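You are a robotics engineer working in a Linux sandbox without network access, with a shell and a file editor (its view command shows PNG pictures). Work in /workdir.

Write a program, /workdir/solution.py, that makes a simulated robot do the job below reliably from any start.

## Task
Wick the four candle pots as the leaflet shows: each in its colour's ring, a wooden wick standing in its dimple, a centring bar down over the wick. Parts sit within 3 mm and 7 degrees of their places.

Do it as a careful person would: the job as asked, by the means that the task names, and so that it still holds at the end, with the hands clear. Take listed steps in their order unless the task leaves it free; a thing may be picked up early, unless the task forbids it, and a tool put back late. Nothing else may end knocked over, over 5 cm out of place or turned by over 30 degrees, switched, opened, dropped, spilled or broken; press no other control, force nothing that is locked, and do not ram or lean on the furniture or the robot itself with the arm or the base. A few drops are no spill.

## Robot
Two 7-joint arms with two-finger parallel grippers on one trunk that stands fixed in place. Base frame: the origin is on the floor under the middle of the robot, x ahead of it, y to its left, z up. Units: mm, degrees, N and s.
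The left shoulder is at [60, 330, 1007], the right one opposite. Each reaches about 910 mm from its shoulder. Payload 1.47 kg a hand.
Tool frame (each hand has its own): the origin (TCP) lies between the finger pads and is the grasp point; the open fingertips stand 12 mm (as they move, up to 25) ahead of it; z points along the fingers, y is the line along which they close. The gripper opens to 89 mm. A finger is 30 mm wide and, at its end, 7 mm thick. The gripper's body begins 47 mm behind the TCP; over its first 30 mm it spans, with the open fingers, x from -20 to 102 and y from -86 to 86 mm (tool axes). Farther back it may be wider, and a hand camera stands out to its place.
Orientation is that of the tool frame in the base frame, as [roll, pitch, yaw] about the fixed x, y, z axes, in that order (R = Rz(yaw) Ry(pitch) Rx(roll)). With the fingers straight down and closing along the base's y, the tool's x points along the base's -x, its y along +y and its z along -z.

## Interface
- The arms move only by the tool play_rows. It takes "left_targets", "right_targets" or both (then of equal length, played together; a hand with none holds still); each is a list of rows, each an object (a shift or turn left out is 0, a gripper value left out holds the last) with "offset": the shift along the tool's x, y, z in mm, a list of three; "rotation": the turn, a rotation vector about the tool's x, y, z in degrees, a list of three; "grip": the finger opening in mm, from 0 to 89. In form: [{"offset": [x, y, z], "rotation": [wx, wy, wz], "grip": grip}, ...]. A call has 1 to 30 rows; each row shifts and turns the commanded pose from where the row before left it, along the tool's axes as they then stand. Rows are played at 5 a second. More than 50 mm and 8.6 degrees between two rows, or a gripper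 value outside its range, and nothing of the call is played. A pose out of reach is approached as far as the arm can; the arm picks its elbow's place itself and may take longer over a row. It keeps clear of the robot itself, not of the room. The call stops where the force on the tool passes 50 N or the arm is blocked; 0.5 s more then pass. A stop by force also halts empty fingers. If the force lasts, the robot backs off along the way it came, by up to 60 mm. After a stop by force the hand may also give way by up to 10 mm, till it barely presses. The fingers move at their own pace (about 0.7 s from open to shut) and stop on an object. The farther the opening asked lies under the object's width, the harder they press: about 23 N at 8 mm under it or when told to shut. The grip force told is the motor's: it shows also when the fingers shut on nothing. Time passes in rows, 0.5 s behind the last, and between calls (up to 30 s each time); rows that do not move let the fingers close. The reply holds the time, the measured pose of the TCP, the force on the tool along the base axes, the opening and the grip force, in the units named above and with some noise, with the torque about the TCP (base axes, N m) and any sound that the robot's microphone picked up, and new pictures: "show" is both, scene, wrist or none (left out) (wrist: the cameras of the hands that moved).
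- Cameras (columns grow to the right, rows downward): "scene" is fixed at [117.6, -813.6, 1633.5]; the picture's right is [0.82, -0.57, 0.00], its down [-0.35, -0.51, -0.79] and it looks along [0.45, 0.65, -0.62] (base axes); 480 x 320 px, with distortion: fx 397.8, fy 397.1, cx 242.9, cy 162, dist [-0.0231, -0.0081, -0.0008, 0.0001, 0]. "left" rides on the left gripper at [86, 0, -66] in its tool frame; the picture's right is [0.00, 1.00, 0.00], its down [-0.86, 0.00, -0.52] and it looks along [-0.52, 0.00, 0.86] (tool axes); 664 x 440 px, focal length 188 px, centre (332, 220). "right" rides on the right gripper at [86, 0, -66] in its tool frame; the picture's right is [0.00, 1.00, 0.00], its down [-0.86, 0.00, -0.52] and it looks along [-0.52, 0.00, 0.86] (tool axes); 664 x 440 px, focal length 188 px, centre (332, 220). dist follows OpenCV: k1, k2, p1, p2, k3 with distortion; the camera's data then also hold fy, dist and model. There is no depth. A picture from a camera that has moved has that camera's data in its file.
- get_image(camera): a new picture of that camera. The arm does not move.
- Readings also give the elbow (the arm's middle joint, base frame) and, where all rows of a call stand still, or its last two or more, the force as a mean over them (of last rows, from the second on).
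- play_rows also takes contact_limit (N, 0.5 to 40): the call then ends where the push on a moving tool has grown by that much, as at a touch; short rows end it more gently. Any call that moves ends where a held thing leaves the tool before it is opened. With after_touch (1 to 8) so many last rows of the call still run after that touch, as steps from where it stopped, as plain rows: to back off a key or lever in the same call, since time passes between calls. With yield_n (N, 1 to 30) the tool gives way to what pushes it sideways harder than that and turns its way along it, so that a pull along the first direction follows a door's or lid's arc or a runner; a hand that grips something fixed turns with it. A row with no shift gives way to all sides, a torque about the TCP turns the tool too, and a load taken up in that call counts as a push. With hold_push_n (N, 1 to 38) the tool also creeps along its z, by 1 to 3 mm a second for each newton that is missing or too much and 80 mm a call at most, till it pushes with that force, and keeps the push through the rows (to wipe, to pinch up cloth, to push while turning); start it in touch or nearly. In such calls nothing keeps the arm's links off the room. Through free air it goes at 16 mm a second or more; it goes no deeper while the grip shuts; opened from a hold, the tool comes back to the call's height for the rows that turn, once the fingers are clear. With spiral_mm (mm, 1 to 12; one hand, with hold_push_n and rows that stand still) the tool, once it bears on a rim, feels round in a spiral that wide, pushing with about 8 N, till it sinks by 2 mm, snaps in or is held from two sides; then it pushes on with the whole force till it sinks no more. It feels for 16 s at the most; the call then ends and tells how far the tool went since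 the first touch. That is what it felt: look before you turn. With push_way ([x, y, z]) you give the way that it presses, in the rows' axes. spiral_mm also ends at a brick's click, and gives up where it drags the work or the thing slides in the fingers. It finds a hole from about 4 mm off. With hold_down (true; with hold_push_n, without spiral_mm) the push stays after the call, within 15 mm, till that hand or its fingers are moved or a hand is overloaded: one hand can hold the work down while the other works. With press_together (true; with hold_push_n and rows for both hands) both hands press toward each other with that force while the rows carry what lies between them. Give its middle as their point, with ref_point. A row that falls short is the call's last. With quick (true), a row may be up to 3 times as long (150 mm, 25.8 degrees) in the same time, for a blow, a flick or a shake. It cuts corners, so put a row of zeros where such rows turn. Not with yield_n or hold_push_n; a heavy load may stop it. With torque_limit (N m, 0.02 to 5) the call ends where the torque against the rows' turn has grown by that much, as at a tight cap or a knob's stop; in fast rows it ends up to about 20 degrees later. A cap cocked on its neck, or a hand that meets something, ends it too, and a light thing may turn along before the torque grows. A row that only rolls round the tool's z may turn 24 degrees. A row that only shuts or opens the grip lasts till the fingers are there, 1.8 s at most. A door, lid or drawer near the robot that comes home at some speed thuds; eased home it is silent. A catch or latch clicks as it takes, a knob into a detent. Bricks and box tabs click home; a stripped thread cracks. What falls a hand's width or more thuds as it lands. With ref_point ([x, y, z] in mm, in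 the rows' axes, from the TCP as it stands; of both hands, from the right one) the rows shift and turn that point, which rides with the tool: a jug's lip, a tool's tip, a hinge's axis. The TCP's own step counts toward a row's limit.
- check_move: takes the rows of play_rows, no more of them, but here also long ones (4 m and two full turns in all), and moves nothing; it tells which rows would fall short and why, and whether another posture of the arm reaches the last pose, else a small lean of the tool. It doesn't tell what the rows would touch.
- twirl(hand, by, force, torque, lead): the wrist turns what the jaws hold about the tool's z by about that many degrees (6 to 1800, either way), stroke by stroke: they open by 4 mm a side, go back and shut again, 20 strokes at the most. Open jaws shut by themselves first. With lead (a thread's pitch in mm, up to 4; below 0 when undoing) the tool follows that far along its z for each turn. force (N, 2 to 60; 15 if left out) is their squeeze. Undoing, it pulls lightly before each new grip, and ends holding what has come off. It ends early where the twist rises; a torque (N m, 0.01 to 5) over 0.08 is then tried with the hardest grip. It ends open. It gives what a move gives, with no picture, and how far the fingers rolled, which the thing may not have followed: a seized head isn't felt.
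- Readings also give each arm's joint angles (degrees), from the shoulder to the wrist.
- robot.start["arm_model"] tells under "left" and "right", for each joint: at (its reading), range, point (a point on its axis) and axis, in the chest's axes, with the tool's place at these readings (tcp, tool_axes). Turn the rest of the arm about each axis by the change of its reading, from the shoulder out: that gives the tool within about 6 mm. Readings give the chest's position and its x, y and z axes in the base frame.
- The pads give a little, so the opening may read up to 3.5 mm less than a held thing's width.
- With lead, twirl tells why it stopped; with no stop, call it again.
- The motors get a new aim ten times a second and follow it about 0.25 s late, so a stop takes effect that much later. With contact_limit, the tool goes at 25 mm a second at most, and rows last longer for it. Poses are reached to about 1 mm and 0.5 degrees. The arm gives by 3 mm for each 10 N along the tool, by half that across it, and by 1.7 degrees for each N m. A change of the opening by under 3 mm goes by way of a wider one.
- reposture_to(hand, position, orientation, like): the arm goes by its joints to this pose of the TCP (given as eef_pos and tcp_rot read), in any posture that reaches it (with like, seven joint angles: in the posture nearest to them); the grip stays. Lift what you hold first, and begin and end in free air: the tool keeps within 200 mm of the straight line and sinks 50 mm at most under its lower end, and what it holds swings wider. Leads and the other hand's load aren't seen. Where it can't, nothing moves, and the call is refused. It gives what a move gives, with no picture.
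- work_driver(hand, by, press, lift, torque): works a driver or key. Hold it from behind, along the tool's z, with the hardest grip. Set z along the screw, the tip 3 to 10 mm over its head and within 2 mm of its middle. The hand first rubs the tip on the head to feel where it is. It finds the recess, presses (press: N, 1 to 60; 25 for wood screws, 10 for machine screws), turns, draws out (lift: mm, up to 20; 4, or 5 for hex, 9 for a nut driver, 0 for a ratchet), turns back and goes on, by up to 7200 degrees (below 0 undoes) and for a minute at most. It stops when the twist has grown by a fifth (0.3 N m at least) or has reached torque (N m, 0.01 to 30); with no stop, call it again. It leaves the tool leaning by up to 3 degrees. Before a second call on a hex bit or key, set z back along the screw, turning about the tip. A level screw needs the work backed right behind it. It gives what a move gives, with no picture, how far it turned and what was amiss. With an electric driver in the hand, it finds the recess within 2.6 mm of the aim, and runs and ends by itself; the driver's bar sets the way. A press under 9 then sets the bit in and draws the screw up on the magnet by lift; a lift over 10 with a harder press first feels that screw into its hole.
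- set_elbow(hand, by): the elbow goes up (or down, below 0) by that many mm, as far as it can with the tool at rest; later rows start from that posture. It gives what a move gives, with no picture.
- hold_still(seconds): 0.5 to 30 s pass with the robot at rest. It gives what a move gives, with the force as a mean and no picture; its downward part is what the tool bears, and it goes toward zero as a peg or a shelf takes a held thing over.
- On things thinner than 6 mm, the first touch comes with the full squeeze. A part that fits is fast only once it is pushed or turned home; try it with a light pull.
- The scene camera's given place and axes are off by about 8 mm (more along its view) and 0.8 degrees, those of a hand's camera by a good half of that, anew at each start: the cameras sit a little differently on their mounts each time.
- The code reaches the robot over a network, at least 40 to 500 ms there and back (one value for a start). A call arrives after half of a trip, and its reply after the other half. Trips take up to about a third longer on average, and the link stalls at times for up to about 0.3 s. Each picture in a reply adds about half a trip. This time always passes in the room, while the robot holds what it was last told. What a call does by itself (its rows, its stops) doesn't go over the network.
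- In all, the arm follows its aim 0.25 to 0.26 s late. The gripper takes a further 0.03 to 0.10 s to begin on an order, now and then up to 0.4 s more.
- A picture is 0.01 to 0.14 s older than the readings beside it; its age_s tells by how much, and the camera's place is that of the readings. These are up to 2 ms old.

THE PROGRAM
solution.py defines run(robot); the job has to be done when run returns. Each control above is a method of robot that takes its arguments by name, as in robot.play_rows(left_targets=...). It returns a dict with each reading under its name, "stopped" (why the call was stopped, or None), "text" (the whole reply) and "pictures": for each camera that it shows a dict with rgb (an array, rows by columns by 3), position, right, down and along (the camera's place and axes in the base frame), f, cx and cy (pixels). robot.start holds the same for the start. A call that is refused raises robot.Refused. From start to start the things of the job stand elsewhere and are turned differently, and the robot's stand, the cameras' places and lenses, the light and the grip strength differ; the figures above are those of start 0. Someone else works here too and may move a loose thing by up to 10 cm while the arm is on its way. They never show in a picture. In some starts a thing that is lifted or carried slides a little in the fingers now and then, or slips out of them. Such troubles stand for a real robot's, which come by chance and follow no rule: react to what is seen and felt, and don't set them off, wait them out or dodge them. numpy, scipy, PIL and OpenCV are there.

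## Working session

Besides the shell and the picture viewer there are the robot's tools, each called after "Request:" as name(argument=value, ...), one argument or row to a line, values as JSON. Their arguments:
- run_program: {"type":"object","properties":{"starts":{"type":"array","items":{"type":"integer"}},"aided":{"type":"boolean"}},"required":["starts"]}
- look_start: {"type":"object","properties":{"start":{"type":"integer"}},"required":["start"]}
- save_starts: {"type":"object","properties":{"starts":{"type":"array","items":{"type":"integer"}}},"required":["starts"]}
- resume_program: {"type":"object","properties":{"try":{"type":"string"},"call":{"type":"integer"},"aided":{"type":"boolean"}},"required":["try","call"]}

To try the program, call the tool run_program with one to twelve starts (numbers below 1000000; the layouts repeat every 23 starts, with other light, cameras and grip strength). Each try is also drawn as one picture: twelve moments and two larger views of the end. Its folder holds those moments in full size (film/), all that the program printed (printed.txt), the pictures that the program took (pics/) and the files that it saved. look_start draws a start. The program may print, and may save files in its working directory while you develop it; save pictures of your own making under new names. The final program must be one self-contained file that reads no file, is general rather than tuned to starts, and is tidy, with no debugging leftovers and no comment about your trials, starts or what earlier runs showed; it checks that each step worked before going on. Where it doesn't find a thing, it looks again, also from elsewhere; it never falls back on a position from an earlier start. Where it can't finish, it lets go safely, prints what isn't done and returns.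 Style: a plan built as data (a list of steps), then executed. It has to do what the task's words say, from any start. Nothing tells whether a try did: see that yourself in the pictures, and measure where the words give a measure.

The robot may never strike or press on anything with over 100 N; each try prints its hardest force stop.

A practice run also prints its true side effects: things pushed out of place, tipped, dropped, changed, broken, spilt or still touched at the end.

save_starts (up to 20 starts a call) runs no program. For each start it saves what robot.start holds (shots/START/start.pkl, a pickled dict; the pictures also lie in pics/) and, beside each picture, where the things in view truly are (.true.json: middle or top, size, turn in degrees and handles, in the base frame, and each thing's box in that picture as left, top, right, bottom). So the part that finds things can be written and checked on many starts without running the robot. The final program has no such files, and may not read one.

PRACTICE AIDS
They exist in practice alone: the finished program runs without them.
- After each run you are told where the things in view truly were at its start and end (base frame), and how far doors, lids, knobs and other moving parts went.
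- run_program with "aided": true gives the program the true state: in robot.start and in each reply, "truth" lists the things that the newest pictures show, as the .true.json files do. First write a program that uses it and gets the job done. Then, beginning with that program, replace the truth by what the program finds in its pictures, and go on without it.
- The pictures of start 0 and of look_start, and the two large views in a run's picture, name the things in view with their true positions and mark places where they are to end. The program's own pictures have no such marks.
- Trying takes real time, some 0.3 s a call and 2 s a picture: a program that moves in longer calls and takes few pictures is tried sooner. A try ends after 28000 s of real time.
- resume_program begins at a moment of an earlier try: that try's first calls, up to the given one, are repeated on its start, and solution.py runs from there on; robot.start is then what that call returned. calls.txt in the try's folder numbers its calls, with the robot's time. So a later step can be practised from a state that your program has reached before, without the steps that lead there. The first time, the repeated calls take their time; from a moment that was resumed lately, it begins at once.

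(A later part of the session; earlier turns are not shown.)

Request:
run_program(
  starts=[16,0,1,2,5,6,8,11,13,14,18,19],
  aided=true,
)

```text
start 16: the program ran to its end; ended at 587 s after 406 calls; force stops 0; side effects: none; picture: runs/011_start16/film.png
truly, at the start (base frame, mm): pouring rack middle [687.0, -156.0, 920.0], turned -102.0 degrees; pink candle pot middle [744.0, -393.0, 935.0], turned -84.0 degrees; wooden wick middle [554.0, 14.0, 946.0], turned -74.0 degrees; centring bar middle [576.0, 69.0, 917.0], turned -7.0 degrees; yellow candle pot middle [612.0, -496.0, 935.0], turned -82.0 degrees; wooden wick middle [563.0, -99.0, 946.0], turned -113.0 degrees; centring bar middle [668.0, 189.0, 917.0], turned 0.0 degrees; green candle pot middle [700.0, -519.0, 935.0], turned -106.0 degrees; wooden wick middle [533.0, -164.0, 946.0], turned -77.0 degrees; centring bar middle [762.0, 89.0, 917.0], turned -5.0 degrees; blue candle pot middle [556.0, -317.0, 935.0], turned -73.0 degrees; wooden wick middle [563.0, -212.0, 946.0], turned -94.0 degrees; centring bar middle [617.0, 126.0, 917.0], turned -33.0 degrees
truly, at the end (base frame, mm): pouring rack middle [687.0, -156.0, 920.0], turned -102.0 degrees; pink candle pot middle [716.0, -39.0, 947.0], turned -87.0 degrees; wooden wick middle [667.0, -273.0, 963.0], turned -71.0 degrees; centring bar middle [701.0, -117.0, 974.0], turned 79.0 degrees; yellow candle pot middle [700.0, -117.0, 947.0], turned -82.0 degrees; wooden wick middle [715.0, -39.0, 963.0], turned -113.0 degrees; centring bar middle [667.0, -273.0, 974.0], turned 80.0 degrees; green candle pot middle [683.0, -195.0, 947.0], turned -106.0 degrees; wooden wick middle [683.0, -195.0, 963.0],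 turned -77.0 degrees; centring bar middle [716.0, -39.0, 974.0], turned 79.0 degrees; blue candle pot middle [667.0, -273.0, 947.0], turned -72.0 degrees; wooden wick middle [700.0, -117.0, 963.0], turned -94.0 degrees; centring bar middle [684.0, -195.0, 974.0], turned 79.0 degrees
truly, parts that move: top wax counter drawer slides from 0 (shut) to 475 (open) mm: 0 at the start, 0 to 0 on the way, 0 at the end
[23]   the pink pot is not where it was
[239]   the hand met something on the way to the bar
[247] relay bar right tilt 0
[406] All four pots are wicked.

start 0: the program ran to its end; ended at 609 s after 342 calls; force stops 0; side effects: none; picture: runs/011_start0/film.png
truly, at the start (base frame, mm): pouring rack middle [681.0, -144.0, 920.0], turned -76.0 degrees; pink candle pot middle [739.0, -397.0, 935.0], turned -99.0 degrees; wooden wick middle [544.0, -17.0, 946.0], turned -84.0 degrees; centring bar middle [536.0, 27.0, 917.0], turned 1.0 degrees; yellow candle pot middle [614.0, -539.0, 935.0], turned -66.0 degrees; wooden wick middle [531.0, -89.0, 946.0], turned -90.0 degrees; centring bar middle [620.0, 169.0, 917.0], turned -3.0 degrees; green candle pot middle [704.0, -481.0, 935.0], turned -95.0 degrees; wooden wick middle [544.0, -169.0, 946.0], turned -122.0 degrees; centring bar middle [550.0, 86.0, 917.0], turned -3.0 degrees; blue candle pot middle [620.0, -395.0, 935.0], turned -118.0 degrees; wooden wick middle [550.0, -227.0, 946.0], turned -75.0 degrees; centring bar middle [689.0, 82.0, 917.0], turned 32.0 degrees
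truly, at the end (base frame, mm): pouring rack middle [681.0, -144.0, 920.0], turned -76.0 degrees; pink candle pot middle [657.0, -26.0, 947.0], turned -99.0 degrees; wooden wick middle [657.0, -26.0, 963.0], turned -85.0 degrees; centring bar middle [676.0, -103.0, 974.0], turned 104.0 degrees; yellow candle pot middle [676.0, -103.0, 947.0], turned -35.0 degrees; wooden wick middle [675.0, -103.0, 963.0], turned -90.0 degrees; centring bar middle [715.0, -260.0, 974.0], turned -76.0 degrees; green candle pot middle [695.0, -181.0, 947.0], turned -73.0 degrees; wooden wick middle [695.0, -181.0, 963.0], turned -120.0 degrees; centring bar middle [694.0, -181.0, 974.0], turned -76.0 degrees; blue candle pot middle [715.0, -260.0, 947.0], turned -87.0 degrees; wooden wick middle [715.0, -260.0, 963.0], turned -74.0 degrees; centring bar middle [658.0, -25.0, 974.0], turned 104.0 degrees
truly, parts that move: top wax counter drawer slides from 0 (shut) to 475 (open) mm: 0 at the start, 0 to 0 on the way, 0 at the end
[342] All four pots are wicked.

start 1: the program ran to its end; ended at 572 s after 379 calls; force stops 0; side effects: none; picture: runs/011_start1/film.png
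truly, at the start (base frame, mm): pouring rack middle [693.0, -153.0, 920.0], turned -101.0 degrees; pink candle pot middle [717.0, -405.0, 935.0], turned -86.0 degrees; wooden wick middle [565.0, -16.0, 946.0], turned -113.0 degrees; centring bar middle [540.0, 48.0, 917.0], turned -14.0 degrees; yellow candle pot middle [590.0, -508.0, 935.0], turned -109.0 degrees; wooden wick middle [583.0, -92.0, 946.0], turned -89.0 degrees; centring bar middle [553.0, 180.0, 917.0], turned 23.0 degrees; green candle pot middle [735.0, -535.0, 935.0], turned -80.0 degrees; wooden wick middle [576.0, -146.0, 946.0], turned -73.0 degrees; centring bar middle [708.0, 90.0, 917.0], turned -5.0 degrees; blue candle pot middle [575.0, -399.0, 935.0], turned -123.0 degrees; wooden wick middle [569.0, -256.0, 946.0], turned -102.0 degrees; centring bar middle [547.0, 129.0, 917.0], turned -1.0 degrees
truly, at the end (base frame, mm): pouring rack middle [693.0, -153.0, 920.0], turned -101.0 degrees; pink candle pot middle [721.0, -36.0, 947.0], turned -86.0 degrees; wooden wick middle [674.0, -271.0, 963.0], turned -114.0 degrees; centring bar middle [706.0, -114.0, 974.0], turned 79.0 degrees; yellow candle pot middle [706.0, -114.0, 947.0], turned -89.0 degrees; wooden wick middle [721.0, -36.0, 963.0], turned -90.0 degrees; centring bar middle [674.0, -272.0, 974.0], turned 79.0 degrees; green candle pot middle [691.0, -194.0, 947.0], turned -80.0 degrees; wooden wick middle [706.0, -114.0, 963.0], turned -73.0 degrees; centring bar middle [721.0, -36.0, 974.0], turned 79.0 degrees; blue candle pot middle [674.0, -272.0, 947.0], turned -124.0 degrees; wooden wick middle [691.0, -194.0, 963.0], turned -99.0 degrees; centring bar middle [691.0, -194.0, 974.0], turned 79.0 degrees
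truly, parts that move: top wax counter drawer slides from 0 (shut) to 475 (open) mm: 0 at the start, 0 to 0 on the way, 0 at the end
[325]   the bar is not where it was
[379] All four pots are wicked.

start 2: the program ran to its end; ended at 634 s after 370 calls; force stops 0; side effects: none; picture: runs/011_start2/film.png
truly, at the start (base frame, mm): pouring rack middle [672.0, -162.0, 920.0], turned -87.0 degrees; pink candle pot middle [718.0, -388.0, 935.0], turned -88.0 degrees; wooden wick middle [525.0, -89.0, 946.0], turned -75.0 degrees; centring bar middle [577.0, 54.0, 917.0], turned 34.0 degrees; yellow candle pot middle [575.0, -503.0, 935.0], turned -89.0 degrees; wooden wick middle [512.0, -152.0, 946.0], turned -87.0 degrees; centring bar middle [540.0, 173.0, 917.0], turned -12.0 degrees; green candle pot middle [684.0, -536.0, 935.0], turned -90.0 degrees; wooden wick middle [573.0, -105.0, 946.0], turned -110.0 degrees; centring bar middle [677.0, 73.0, 917.0], turned -17.0 degrees; blue candle pot middle [586.0, -405.0, 935.0], turned -99.0 degrees; wooden wick middle [530.0, -218.0, 946.0], turned -85.0 degrees; centring bar middle [667.0, 172.0, 917.0], turned -9.0 degrees
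truly, at the end (base frame, mm): pouring rack middle [672.0, -162.0, 920.0], turned -87.0 degrees; pink candle pot middle [670.0, -43.0, 947.0], turned -88.0 degrees; wooden wick middle [674.0, -123.0, 963.0], turned -74.0 degrees; centring bar middle [674.0, -123.0, 974.0], turned 93.0 degrees; yellow candle pot middle [674.0, -122.0, 947.0], turned -59.0 degrees; wooden wick middle [684.0, -283.0, 963.0], turned -87.0 degrees; centring bar middle [685.0, -283.0, 974.0], turned 93.0 degrees; green candle pot middle [678.0, -202.0, 947.0], turned -70.0 degrees; wooden wick middle [670.0, -43.0, 963.0], turned -110.0 degrees; centring bar middle [670.0, -43.0, 974.0], turned 93.0 degrees; blue candle pot middle [684.0, -282.0, 947.0], turned -88.0 degrees; wooden wick middle [678.0, -202.0, 963.0], turned -86.0 degrees; centring bar middle [679.0, -202.0, 974.0], turned 93.0 degrees
truly, parts that move: top wax counter drawer slides from 0 (shut) to 475 (open) mm: 0 at the start, 0 to 0 on the way, 0 at the end
[304] slid bar 3mm 2deg
[370] All four pots are wicked.

start 5: the program crashed; ended at 1502 s after 651 calls; force stops 0; side effects: pot ocean is still touched; picture: runs/011_start5/film.png
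truly, at the start (base frame, mm): pouring rack middle [710.0, -152.0, 920.0], turned -78.0 degrees; pink candle pot middle [765.0, -381.0, 935.0], turned -96.0 degrees; wooden wick middle [530.0, -31.0, 946.0], turned -117.0 degrees; centring bar middle [554.0, 49.0, 917.0], turned -21.0 degrees; yellow candle pot middle [626.0, -476.0, 935.0], turned -81.0 degrees; wooden wick middle [596.0, -45.0, 946.0], turned -114.0 degrees; centring bar middle [542.0, 150.0, 917.0], turned -6.0 degrees; green candle pot middle [734.0, -486.0, 935.0], turned -60.0 degrees; wooden wick middle [525.0, -150.0, 946.0], turned -58.0 degrees; centring bar middle [678.0, 67.0, 917.0], turned -10.0 degrees; blue candle pot middle [538.0, -409.0, 935.0], turned -73.0 degrees; wooden wick middle [595.0, -131.0, 946.0], turned -72.0 degrees; centring bar middle [654.0, 141.0, 917.0], turned 16.0 degrees
truly, at the end (base frame, mm): pouring rack middle [710.0, -152.0, 920.0], turned -78.0 degrees; pink candle pot middle [690.0, -33.0, 947.0], turned -96.0 degrees; wooden wick middle [675.0, 48.0, 927.0], turned -9.0 degrees; centring bar middle [554.0, 50.0, 917.0], turned -18.0 degrees; yellow candle pot middle [707.0, -111.0, 947.0], turned -51.0 degrees; wooden wick middle [594.0, -55.0, 946.0], turned -111.0 degrees; centring bar middle [542.0, 150.0, 917.0], turned -6.0 degrees; green candle pot middle [722.0, -189.0, 947.0], turned -30.0 degrees; wooden wick middle [525.0, -150.0, 946.0], turned -58.0 degrees; centring bar middle [678.0, 67.0, 917.0], turned -10.0 degrees; blue candle pot middle [678.0, -455.0, 1080.0], turned -3.0 degrees; wooden wick middle [640.0, -145.0, 925.0], turned -100.0 degrees; centring bar middle [654.0, 141.0, 917.0], turned 16.0 degrees; decoration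 mould middle [843.0, -524.0, 921.0], turned -78.0 degrees; candle wick middle [887.0, -215.0, 973.0], turned 30.0 degrees; candle wick middle [903.0, -230.0, 973.0], turned -90.0 degrees
truly, parts that move: top wax counter drawer slides from 0 (shut) to 475 (open) mm: 0 at the start, 0 to 0 on the way, 0 at the end; left wax counter cupboard door turns from 0 (shut) to 94 (open) degrees: 0 at the start, 0 to 0 on the way, 0 at the end
down
[547]   there is no way to take the wick as it lies
[548]   there is no place to put the blue pot down
[548] seat wick green: not done
[548] seat wick blue: not done
[548] seat bar pink: not done
[548] seat bar yellow: not done
[548] seat bar green: not done
[548] seat bar blue: not done
[564] inspect: not done
[570] relay blue pot right tilt 104
[572]   the blue pot is not where it was
[573]   there is no place to put the blue pot down
[586] relay blue pot right tilt 90
[599] unwound [-113.3, -57.0, 114.3] [9.1, -12.2, 1.0]
[602] slid blue pot 18mm 15deg
[602]   there is no place to put the blue pot down
[603]   there is no place to put the blue pot down
[634]   the blue pot is nowhere to be seen
[635]   there is no place to put the blue pot down
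Traceback (most recent call last):
  File "solution.py", line 1111, in run
    if all([job.do(*step) for step in PLAN]):
            ~~~~~~^^^^^^^
  File "solution.py", line 1099, in do
    done = getattr(self, action)(*arguments)
  File "solution.py", line 1049, in seat
    self.handle(kind, colour)
    ~~~~~~~~~~~^^^^^^^^^^^^^^
  File "solution.py", line 1064, in handle
    self.find(lost)
    ~~~~~~~~~^^^^^^
  File "solution.py", line 790, in find
    if not self.identify(part, self.overview(np.array([15, -35, 10])), WORK_AREA, rests):
                               ~~~~~~~~~~~~~^^^^^^^^^^^^^^^^^^^^^^^^^
  File "solution.py", line 737, in overview
    views = self.views_from([hand_pose(*pose).shifted(shift) for pose in SURVEY[arm.side]])
  File "solution.py", line 731, in views_from
    views.append(arm.look())
                 ~~~~~~~~^^
  File "solution.py", line 1145, in _lk
    v = _look(self)
  File "solution.py", line 655, in look
    self.play([{"offset": [0, 0, 0]}] * 2, show="wrist")
    ~~~~~~~~~^^^^^^^^^^^^^^^^^^^^^^^^^^^^^^^^^^^^^^^^^^^
  File "solution.py", line 619, in play
    self.read(self.robot.play_rows(**{f"{self.side}_targets": rows}, **options))
    ~~~~~~~~~^^^^^^^^^^^^^^^^^^^^^^^^^^^^^^^^^^^^^^^^^^^^^^^^^^^^^^^^^^^^^^^^^^^
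  File "solution.py", line 1140, in _r
    if _D["calls"] > 650 and not _D.get("cap"): _D["cap"] = 1; raise RuntimeError("call cap")
                                                               ^^^^^^^^^^^^^^^^^^^^^^^^^^^^^^
RuntimeError: call cap

start 6: the program ran to its end; ended at 601 s after 357 calls; force stops 0; side effects: none; picture: runs/011_start6/film.png
truly, at the start (base frame, mm): pouring rack middle [697.0, -151.0, 920.0], turned -76.0 degrees; pink candle pot middle [762.0, -389.0, 935.0], turned -68.0 degrees; wooden wick middle [520.0, -23.0, 946.0], turned -95.0 degrees; centring bar middle [551.0, 57.0, 917.0], turned -14.0 degrees; yellow candle pot middle [560.0, -513.0, 935.0], turned -68.0 degrees; wooden wick middle [561.0, -72.0, 946.0], turned -118.0 degrees; centring bar middle [588.0, 170.0, 917.0], turned -3.0 degrees; green candle pot middle [687.0, -512.0, 935.0], turned -75.0 degrees; wooden wick middle [525.0, -119.0, 946.0], turned -87.0 degrees; centring bar middle [664.0, 77.0, 917.0], turned 26.0 degrees; blue candle pot middle [559.0, -402.0, 935.0], turned -81.0 degrees; wooden wick middle [536.0, -257.0, 946.0], turned -108.0 degrees; centring bar middle [666.0, 131.0, 917.0], turned 0.0 degrees
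truly, at the end (base frame, mm): pouring rack middle [697.0, -151.0, 920.0], turned -76.0 degrees; pink candle pot middle [672.0, -34.0, 947.0], turned -68.0 degrees; wooden wick middle [730.0, -267.0, 963.0], turned -95.0 degrees; centring bar middle [693.0, -112.0, 974.0], turned 104.0 degrees; yellow candle pot middle [693.0, -111.0, 947.0], turned -36.0 degrees; wooden wick middle [672.0, -34.0, 963.0], turned -120.0 degrees; centring bar middle [731.0, -267.0, 974.0], turned -76.0 degrees; green candle pot middle [712.0, -189.0, 947.0], turned -45.0 degrees; wooden wick middle [692.0, -111.0, 963.0], turned -88.0 degrees; centring bar middle [672.0, -34.0, 974.0], turned 104.0 degrees; blue candle pot middle [730.0, -267.0, 947.0], turned -50.0 degrees; wooden wick middle [712.0, -188.0, 963.0], turned -108.0 degrees; centring bar middle [712.0, -188.0, 974.0], turned -76.0 degrees
truly, parts that move: top wax counter drawer slides from 0 (shut) to 475 (open) mm: 0 at the start, 0 to 0 on the way, 0 at the end; right wax counter cupboard door turns from 0 (shut) to 94 (open) degrees: 0 at the start, 0 to 0 on the way, 0 at the end
[44]   the yellow pot is not where it was
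[357] All four pots are wicked.

start 8: the program ran to its end; ended at 529 s after 363 calls; force stops 0; side effects: none; picture: runs/011_start8/film.png
truly, at the start (base frame, mm): pouring rack middle [649.0, -132.0, 920.0], turned -90.0 degrees; pink candle pot middle [755.0, -307.0, 935.0], turned -71.0 degrees; wooden wick middle [545.0, -19.0, 946.0], turned -88.0 degrees; centring bar middle [545.0, 25.0, 917.0], turned -1.0 degrees; yellow candle pot middle [580.0, -503.0, 935.0], turned -98.0 degrees; wooden wick middle [534.0, -80.0, 946.0], turned -125.0 degrees; centring bar middle [667.0, 182.0, 917.0], turned 0.0 degrees; green candle pot middle [688.0, -521.0, 935.0], turned -66.0 degrees; wooden wick middle [536.0, -154.0, 946.0], turned -83.0 degrees; centring bar middle [668.0, 89.0, 917.0], turned 7.0 degrees; blue candle pot middle [682.0, -407.0, 935.0], turned -74.0 degrees; wooden wick middle [539.0, -218.0, 946.0], turned -69.0 degrees; centring bar middle [556.0, 158.0, 917.0], turned 9.0 degrees
truly, at the end (base frame, mm): pouring rack middle [649.0, -132.0, 920.0], turned -90.0 degrees; pink candle pot middle [653.0, -12.0, 947.0], turned -71.0 degrees; wooden wick middle [653.0, -12.0, 963.0], turned -88.0 degrees; centring bar middle [654.0, -91.0, 974.0], turned 90.0 degrees; yellow candle pot middle [654.0, -91.0, 947.0], turned -88.0 degrees; wooden wick middle [654.0, -92.0, 963.0], turned -125.0 degrees; centring bar middle [655.0, -251.0, 974.0], turned 90.0 degrees; green candle pot middle [655.0, -172.0, 947.0], turned -57.0 degrees; wooden wick middle [654.0, -172.0, 963.0], turned -84.0 degrees; centring bar middle [653.0, -12.0, 974.0], turned 91.0 degrees; blue candle pot middle [655.0, -251.0, 947.0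], turned -64.0 degrees; wooden wick middle [655.0, -251.0, 963.0], turned -69.0 degrees; centring bar middle [655.0, -173.0, 974.0], turned 90.0 degrees
truly, parts that move: top wax counter drawer slides from 0 (shut) to 475 (open) mm: 0 at the start, 0 to 0 on the way, 0 at the end
[239] slid bar 3mm 5deg
[332] slid bar 3mm 2deg
[363] All four pots are wicked.

start 11: the program ran to its end; ended at 502 s after 359 calls; force stops 0; side effects: none; picture: runs/011_start11/film.png
truly, at the start (base frame, mm): pouring rack middle [683.0, -143.0, 920.0], turned -84.0 degrees; pink candle pot middle [776.0, -403.0, 935.0], turned -93.0 degrees; wooden wick middle [523.0, -46.0, 946.0], turned -103.0 degrees; centring bar middle [554.0, 25.0, 917.0], turned -4.0 degrees; yellow candle pot middle [692.0, -382.0, 935.0], turned -82.0 degrees; wooden wick middle [522.0, -200.0, 946.0], turned -87.0 degrees; centring bar middle [545.0, 131.0, 917.0], turned 27.0 degrees; green candle pot middle [705.0, -537.0, 935.0], turned -102.0 degrees; wooden wick middle [589.0, -106.0, 946.0], turned -73.0 degrees; centring bar middle [715.0, 80.0, 917.0], turned -24.0 degrees; blue candle pot middle [573.0, -397.0, 935.0], turned -110.0 degrees; wooden wick middle [576.0, -239.0, 946.0], turned -124.0 degrees; centring bar middle [657.0, 168.0, 917.0], turned 1.0 degrees
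truly, at the end (base frame, mm): pouring rack middle [683.0, -143.0, 920.0], turned -84.0 degrees; pink candle pot middle [675.0, -24.0, 947.0], turned -52.0 degrees; wooden wick middle [683.0, -102.0, 963.0], turned -102.0 degrees; centring bar middle [684.0, -102.0, 974.0], turned 96.0 degrees; yellow candle pot middle [684.0, -102.0, 947.0], turned -62.0 degrees; wooden wick middle [700.0, -263.0, 963.0], turned -87.0 degrees; centring bar middle [691.0, -181.0, 974.0], turned 96.0 degrees; green candle pot middle [691.0, -182.0, 947.0], turned -82.0 degrees; wooden wick middle [674.0, -24.0, 963.0], turned -73.0 degrees; centring bar middle [675.0, -24.0, 974.0], turned 96.0 degrees; blue candle pot middle [701.0, -262.0, 947.0], turned -94.0 degrees; wooden wick middle [691.0, -182.0, 963.0], turned -124.0 degrees; centring bar middle [700.0, -263.0, 974.0], turned 96.0 degrees
truly, parts that move: top wax counter drawer slides from 0 (shut) to 475 (open) mm: 0 at the start, 0 to 0 on the way, 0 at the end
[109] slid blue pot 7mm 0deg
[359] All four pots are wicked.

start 13: the program ran to its end; ended at 581 s after 365 calls; force stops 0; side effects: none; picture: runs/011_start13/film.png
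truly, at the start (base frame, mm): pouring rack middle [677.0, -158.0, 920.0], turned -84.0 degrees; pink candle pot middle [745.0, -399.0, 935.0], turned -107.0 degrees; wooden wick middle [585.0, -33.0, 946.0], turned -85.0 degrees; centring bar middle [559.0, 52.0, 917.0], turned 3.0 degrees; yellow candle pot middle [593.0, -509.0, 935.0], turned -98.0 degrees; wooden wick middle [521.0, -160.0, 946.0], turned -95.0 degrees; centring bar middle [554.0, 96.0, 917.0], turned 7.0 degrees; green candle pot middle [687.0, -484.0, 935.0], turned -74.0 degrees; wooden wick middle [583.0, -155.0, 946.0], turned -77.0 degrees; centring bar middle [801.0, -36.0, 917.0], turned 31.0 degrees; blue candle pot middle [543.0, -398.0, 935.0], turned -82.0 degrees; wooden wick middle [548.0, -231.0, 946.0], turned -57.0 degrees; centring bar middle [597.0, 163.0, 917.0], turned 22.0 degrees
truly, at the end (base frame, mm): pouring rack middle [677.0, -158.0, 920.0], turned -84.0 degrees; pink candle pot middle [670.0, -37.0, 947.0], turned -107.0 degrees; wooden wick middle [670.0, -37.0, 963.0], turned -85.0 degrees; centring bar middle [679.0, -118.0, 974.0], turned 96.0 degrees; yellow candle pot middle [678.0, -118.0, 947.0], turned -78.0 degrees; wooden wick middle [694.0, -277.0, 963.0], turned -95.0 degrees; centring bar middle [686.0, -198.0, 974.0], turned 96.0 degrees; green candle pot middle [686.0, -198.0, 947.0], turned -44.0 degrees; wooden wick middle [678.0, -118.0, 963.0], turned -77.0 degrees; centring bar middle [671.0, -37.0, 974.0], turned 96.0 degrees; blue candle pot middle [694.0, -278.0, 947.0], turned -62.0 degrees; wooden wick middle [685.0, -199.0, 963.0], turned -75.0 degrees; centring bar middle [694.0, -277.0, 974.0], turned 96.0 degrees
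truly, parts that move: top wax counter drawer slides from 0 (shut) to 475 (open) mm: 0 at the start, 0 to 0 on the way, 0 at the end
[365] All four pots are wicked.

start 14: the program ran to its end; ended at 528 s after 373 calls; force stops 0; side effects: none; picture: runs/011_start14/film.png
truly, at the start (base frame, mm): pouring rack middle [688.0, -143.0, 920.0], turned -81.0 degrees; pink candle pot middle [798.0, -384.0, 935.0], turned -113.0 degrees; wooden wick middle [533.0, -41.0, 946.0], turned -87.0 degrees; centring bar middle [542.0, 28.0, 917.0], turned -15.0 degrees; yellow candle pot middle [552.0, -514.0, 935.0], turned -111.0 degrees; wooden wick middle [523.0, -187.0, 946.0], turned -59.0 degrees; centring bar middle [572.0, 138.0, 917.0], turned 2.0 degrees; green candle pot middle [708.0, -371.0, 935.0], turned -95.0 degrees; wooden wick middle [558.0, -133.0, 946.0], turned -65.0 degrees; centring bar middle [664.0, 78.0, 917.0], turned -23.0 degrees; blue candle pot middle [538.0, -303.0, 935.0], turned -88.0 degrees; wooden wick middle [572.0, -237.0, 946.0], turned -93.0 degrees; centring bar middle [666.0, 131.0, 917.0], turned 0.0 degrees
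truly, at the end (base frame, mm): pouring rack middle [688.0, -143.0, 920.0], turned -81.0 degrees; pink candle pot middle [674.0, -25.0, 947.0], turned -108.0 degrees; wooden wick middle [673.0, -24.0, 963.0], turned -89.0 degrees; centring bar middle [685.0, -103.0, 974.0], turned 99.0 degrees; yellow candle pot middle [686.0, -103.0, 947.0], turned -91.0 degrees; wooden wick middle [712.0, -261.0, 963.0], turned -60.0 degrees; centring bar middle [712.0, -260.0, 974.0], turned -81.0 degrees; green candle pot middle [699.0, -182.0, 947.0], turned -65.0 degrees; wooden wick middle [685.0, -104.0, 963.0], turned -65.0 degrees; centring bar middle [674.0, -25.0, 974.0], turned 99.0 degrees; blue candle pot middle [712.0, -260.0, 947.0], turned -68.0 degrees; wooden wick middle [700.0, -181.0, 963.0], turned -93.0 degrees; centring bar middle [701.0, -182.0, 974.0], turned 99.0 degrees
truly, parts that move: top wax counter drawer slides from 0 (shut) to 475 (open) mm: 0 at the start, 0 to 0 on the way, 0 at the end
[373] All four pots are wicked.

start 18: the program ran to its end; ended at 26 s after 24 calls; force stops 0; side effects: none; picture: runs/011_start18/film.png
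truly, at the start (base frame, mm): pouring rack middle [670.0, -128.0, 920.0], turned -86.0 degrees; pink candle pot middle [729.0, -368.0, 935.0], turned -82.0 degrees; wooden wick middle [520.0, -76.0, 946.0], turned -114.0 degrees; centring bar middle [541.0, 35.0, 917.0], turned 8.0 degrees; yellow candle pot middle [588.0, -473.0, 935.0], turned -85.0 degrees; wooden wick middle [522.0, -153.0, 946.0], turned -119.0 degrees; centring bar middle [548.0, 161.0, 917.0], turned 26.0 degrees; green candle pot middle [690.0, -501.0, 935.0], turned -109.0 degrees; wooden wick middle [571.0, -124.0, 946.0], turned -64.0 degrees; centring bar middle [617.0, 89.0, 917.0], turned 11.0 degrees; blue candle pot middle [636.0, -364.0, 935.0], turned -77.0 degrees; wooden wick middle [544.0, -273.0, 946.0], turned -88.0 degrees; centring bar middle [669.0, 153.0, 917.0], turned 2.0 degrees
truly, at the end (base frame, mm): pouring rack middle [670.0, -128.0, 920.0], turned -86.0 degrees; pink candle pot middle [729.0, -368.0, 935.0], turned -82.0 degrees; wooden wick middle [520.0, -76.0, 946.0], turned -114.0 degrees; centring bar middle [541.0, 35.0, 917.0], turned 8.0 degrees; yellow candle pot middle [588.0, -473.0, 935.0], turned -85.0 degrees; wooden wick middle [522.0, -153.0, 946.0], turned -119.0 degrees; centring bar middle [548.0, 161.0, 917.0], turned 26.0 degrees; green candle pot middle [690.0, -501.0, 935.0], turned -109.0 degrees; wooden wick middle [571.0, -124.0, 946.0], turned -64.0 degrees; centring bar middle [617.0, 89.0, 917.0], turned 11.0 degrees; blue candle pot middle [636.0, -364.0, 935.0], turned -77.0 degrees; wooden wick middle [544.0, -273.0, 946.0], turned -88.0 degrees; centring bar middle [669.0, 153.0, 917.0], turned 2.0 degrees
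[3]   the right arm fell short: out of reach
[5]   the right arm fell short: out of reach
[7]   the right arm fell short: out of reach
[7] survey: not done
[7] seat pot pink: not done
[7] seat pot yellow: not done
[7] seat pot green: not done
[7] seat pot blue: not done
[7] seat wick pink: not done
[7] seat wick yellow: not done
[7] seat wick green: not done
[7] seat wick blue: not done
[7] seat bar pink: not done
[7] seat bar yellow: not done
[7] seat bar green: not done
[7] seat bar blue: not done
[7] inspect: not done
[10]   the right arm fell short: out of reach
[12]   the right arm fell short: out of reach
[14]   the right arm fell short: out of reach
[14] survey: not done
[14] seat pot pink: not done
[14] seat pot yellow: not done
[14] seat pot green: not done
[14] seat pot blue: not done
[14] seat wick pink: not done
[14] seat wick yellow: not done
[14] seat wick green: not done
[14] seat wick blue: not done
[14] seat bar pink: not done
[14] seat bar yellow: not done
[14] seat bar green: not done
[14] seat bar blue: not done
[14] inspect: not done
[17]   the right arm fell short: out of reach
[19]   the right arm fell short: out of reach
[21]   the right arm fell short: out of reach
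[21] survey: not done
[21] seat pot pink: not done
[21] seat pot yellow: not done
[21] seat pot green: not done
[21] seat pot blue: not done
[21] seat wick pink: not done
[21] seat wick yellow: not done
[21] seat wick green: not done
[21] seat wick blue: not done
[21] seat bar pink: not done
[21] seat bar yellow: not done
[21] seat bar green: not done
[21] seat bar blue: not done
[21] inspect: not done
[23]   the right arm fell short: out of reach
[24] withdraw: not done
[24] Not in place: pot at the pink ring, pot at the yellow ring, pot at the green ring, pot at the blue ring, wick at the pink ring, wick at the yellow ring, wick at the green ring, wick at the blue ring, bar at the pink ring, bar at the yellow ring, bar at the green ring, bar at the blue ring

start 19: the program ran to its end; ended at 652 s after 371 calls; force stops 0; side effects: none; picture: runs/011_start19/film.png
truly, at the start (base frame, mm): pouring rack middle [695.0, -153.0, 920.0], turned -96.0 degrees; pink candle pot middle [719.0, -368.0, 935.0], turned -88.0 degrees; wooden wick middle [518.0, -130.0, 946.0], turned -69.0 degrees; centring bar middle [550.0, 41.0, 917.0], turned -19.0 degrees; yellow candle pot middle [596.0, -494.0, 935.0], turned -119.0 degrees; wooden wick middle [563.0, -64.0, 946.0], turned -114.0 degrees; centring bar middle [584.0, 179.0, 917.0], turned 10.0 degrees; green candle pot middle [709.0, -523.0, 935.0], turned -67.0 degrees; wooden wick middle [565.0, -146.0, 946.0], turned -104.0 degrees; centring bar middle [730.0, 52.0, 917.0], turned -10.0 degrees; blue candle pot middle [602.0, -402.0, 935.0], turned -109.0 degrees; wooden wick middle [562.0, -273.0, 946.0], turned -98.0 degrees; centring bar middle [643.0, 118.0, 917.0], turned -28.0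 degrees
truly, at the end (base frame, mm): pouring rack middle [695.0, -153.0, 920.0], turned -96.0 degrees; pink candle pot middle [711.0, -34.0, 947.0], turned -89.0 degrees; wooden wick middle [688.0, -272.0, 963.0], turned -69.0 degrees; centring bar middle [704.0, -114.0, 974.0], turned 84.0 degrees; yellow candle pot middle [704.0, -114.0, 947.0], turned -110.0 degrees; wooden wick middle [711.0, -33.0, 963.0], turned -114.0 degrees; centring bar middle [688.0, -273.0, 974.0], turned 84.0 degrees; green candle pot middle [695.0, -193.0, 947.0], turned -58.0 degrees; wooden wick middle [703.0, -114.0, 963.0], turned -103.0 degrees; centring bar middle [712.0, -34.0, 974.0], turned 84.0 degrees; blue candle pot middle [688.0, -273.0, 947.0], turned -100.0 degrees; wooden wick middle [696.0, -192.0, 963.0], turned -97.0 degrees; centring bar middle [696.0, -193.0, 974.0], turned 84.0 degrees
truly, parts that move: top wax counter drawer slides from 0 (shut) to 475 (open) mm: 0 at the start, 0 to 0 on the way, 0 at the end
[371] All four pots are wicked.
```

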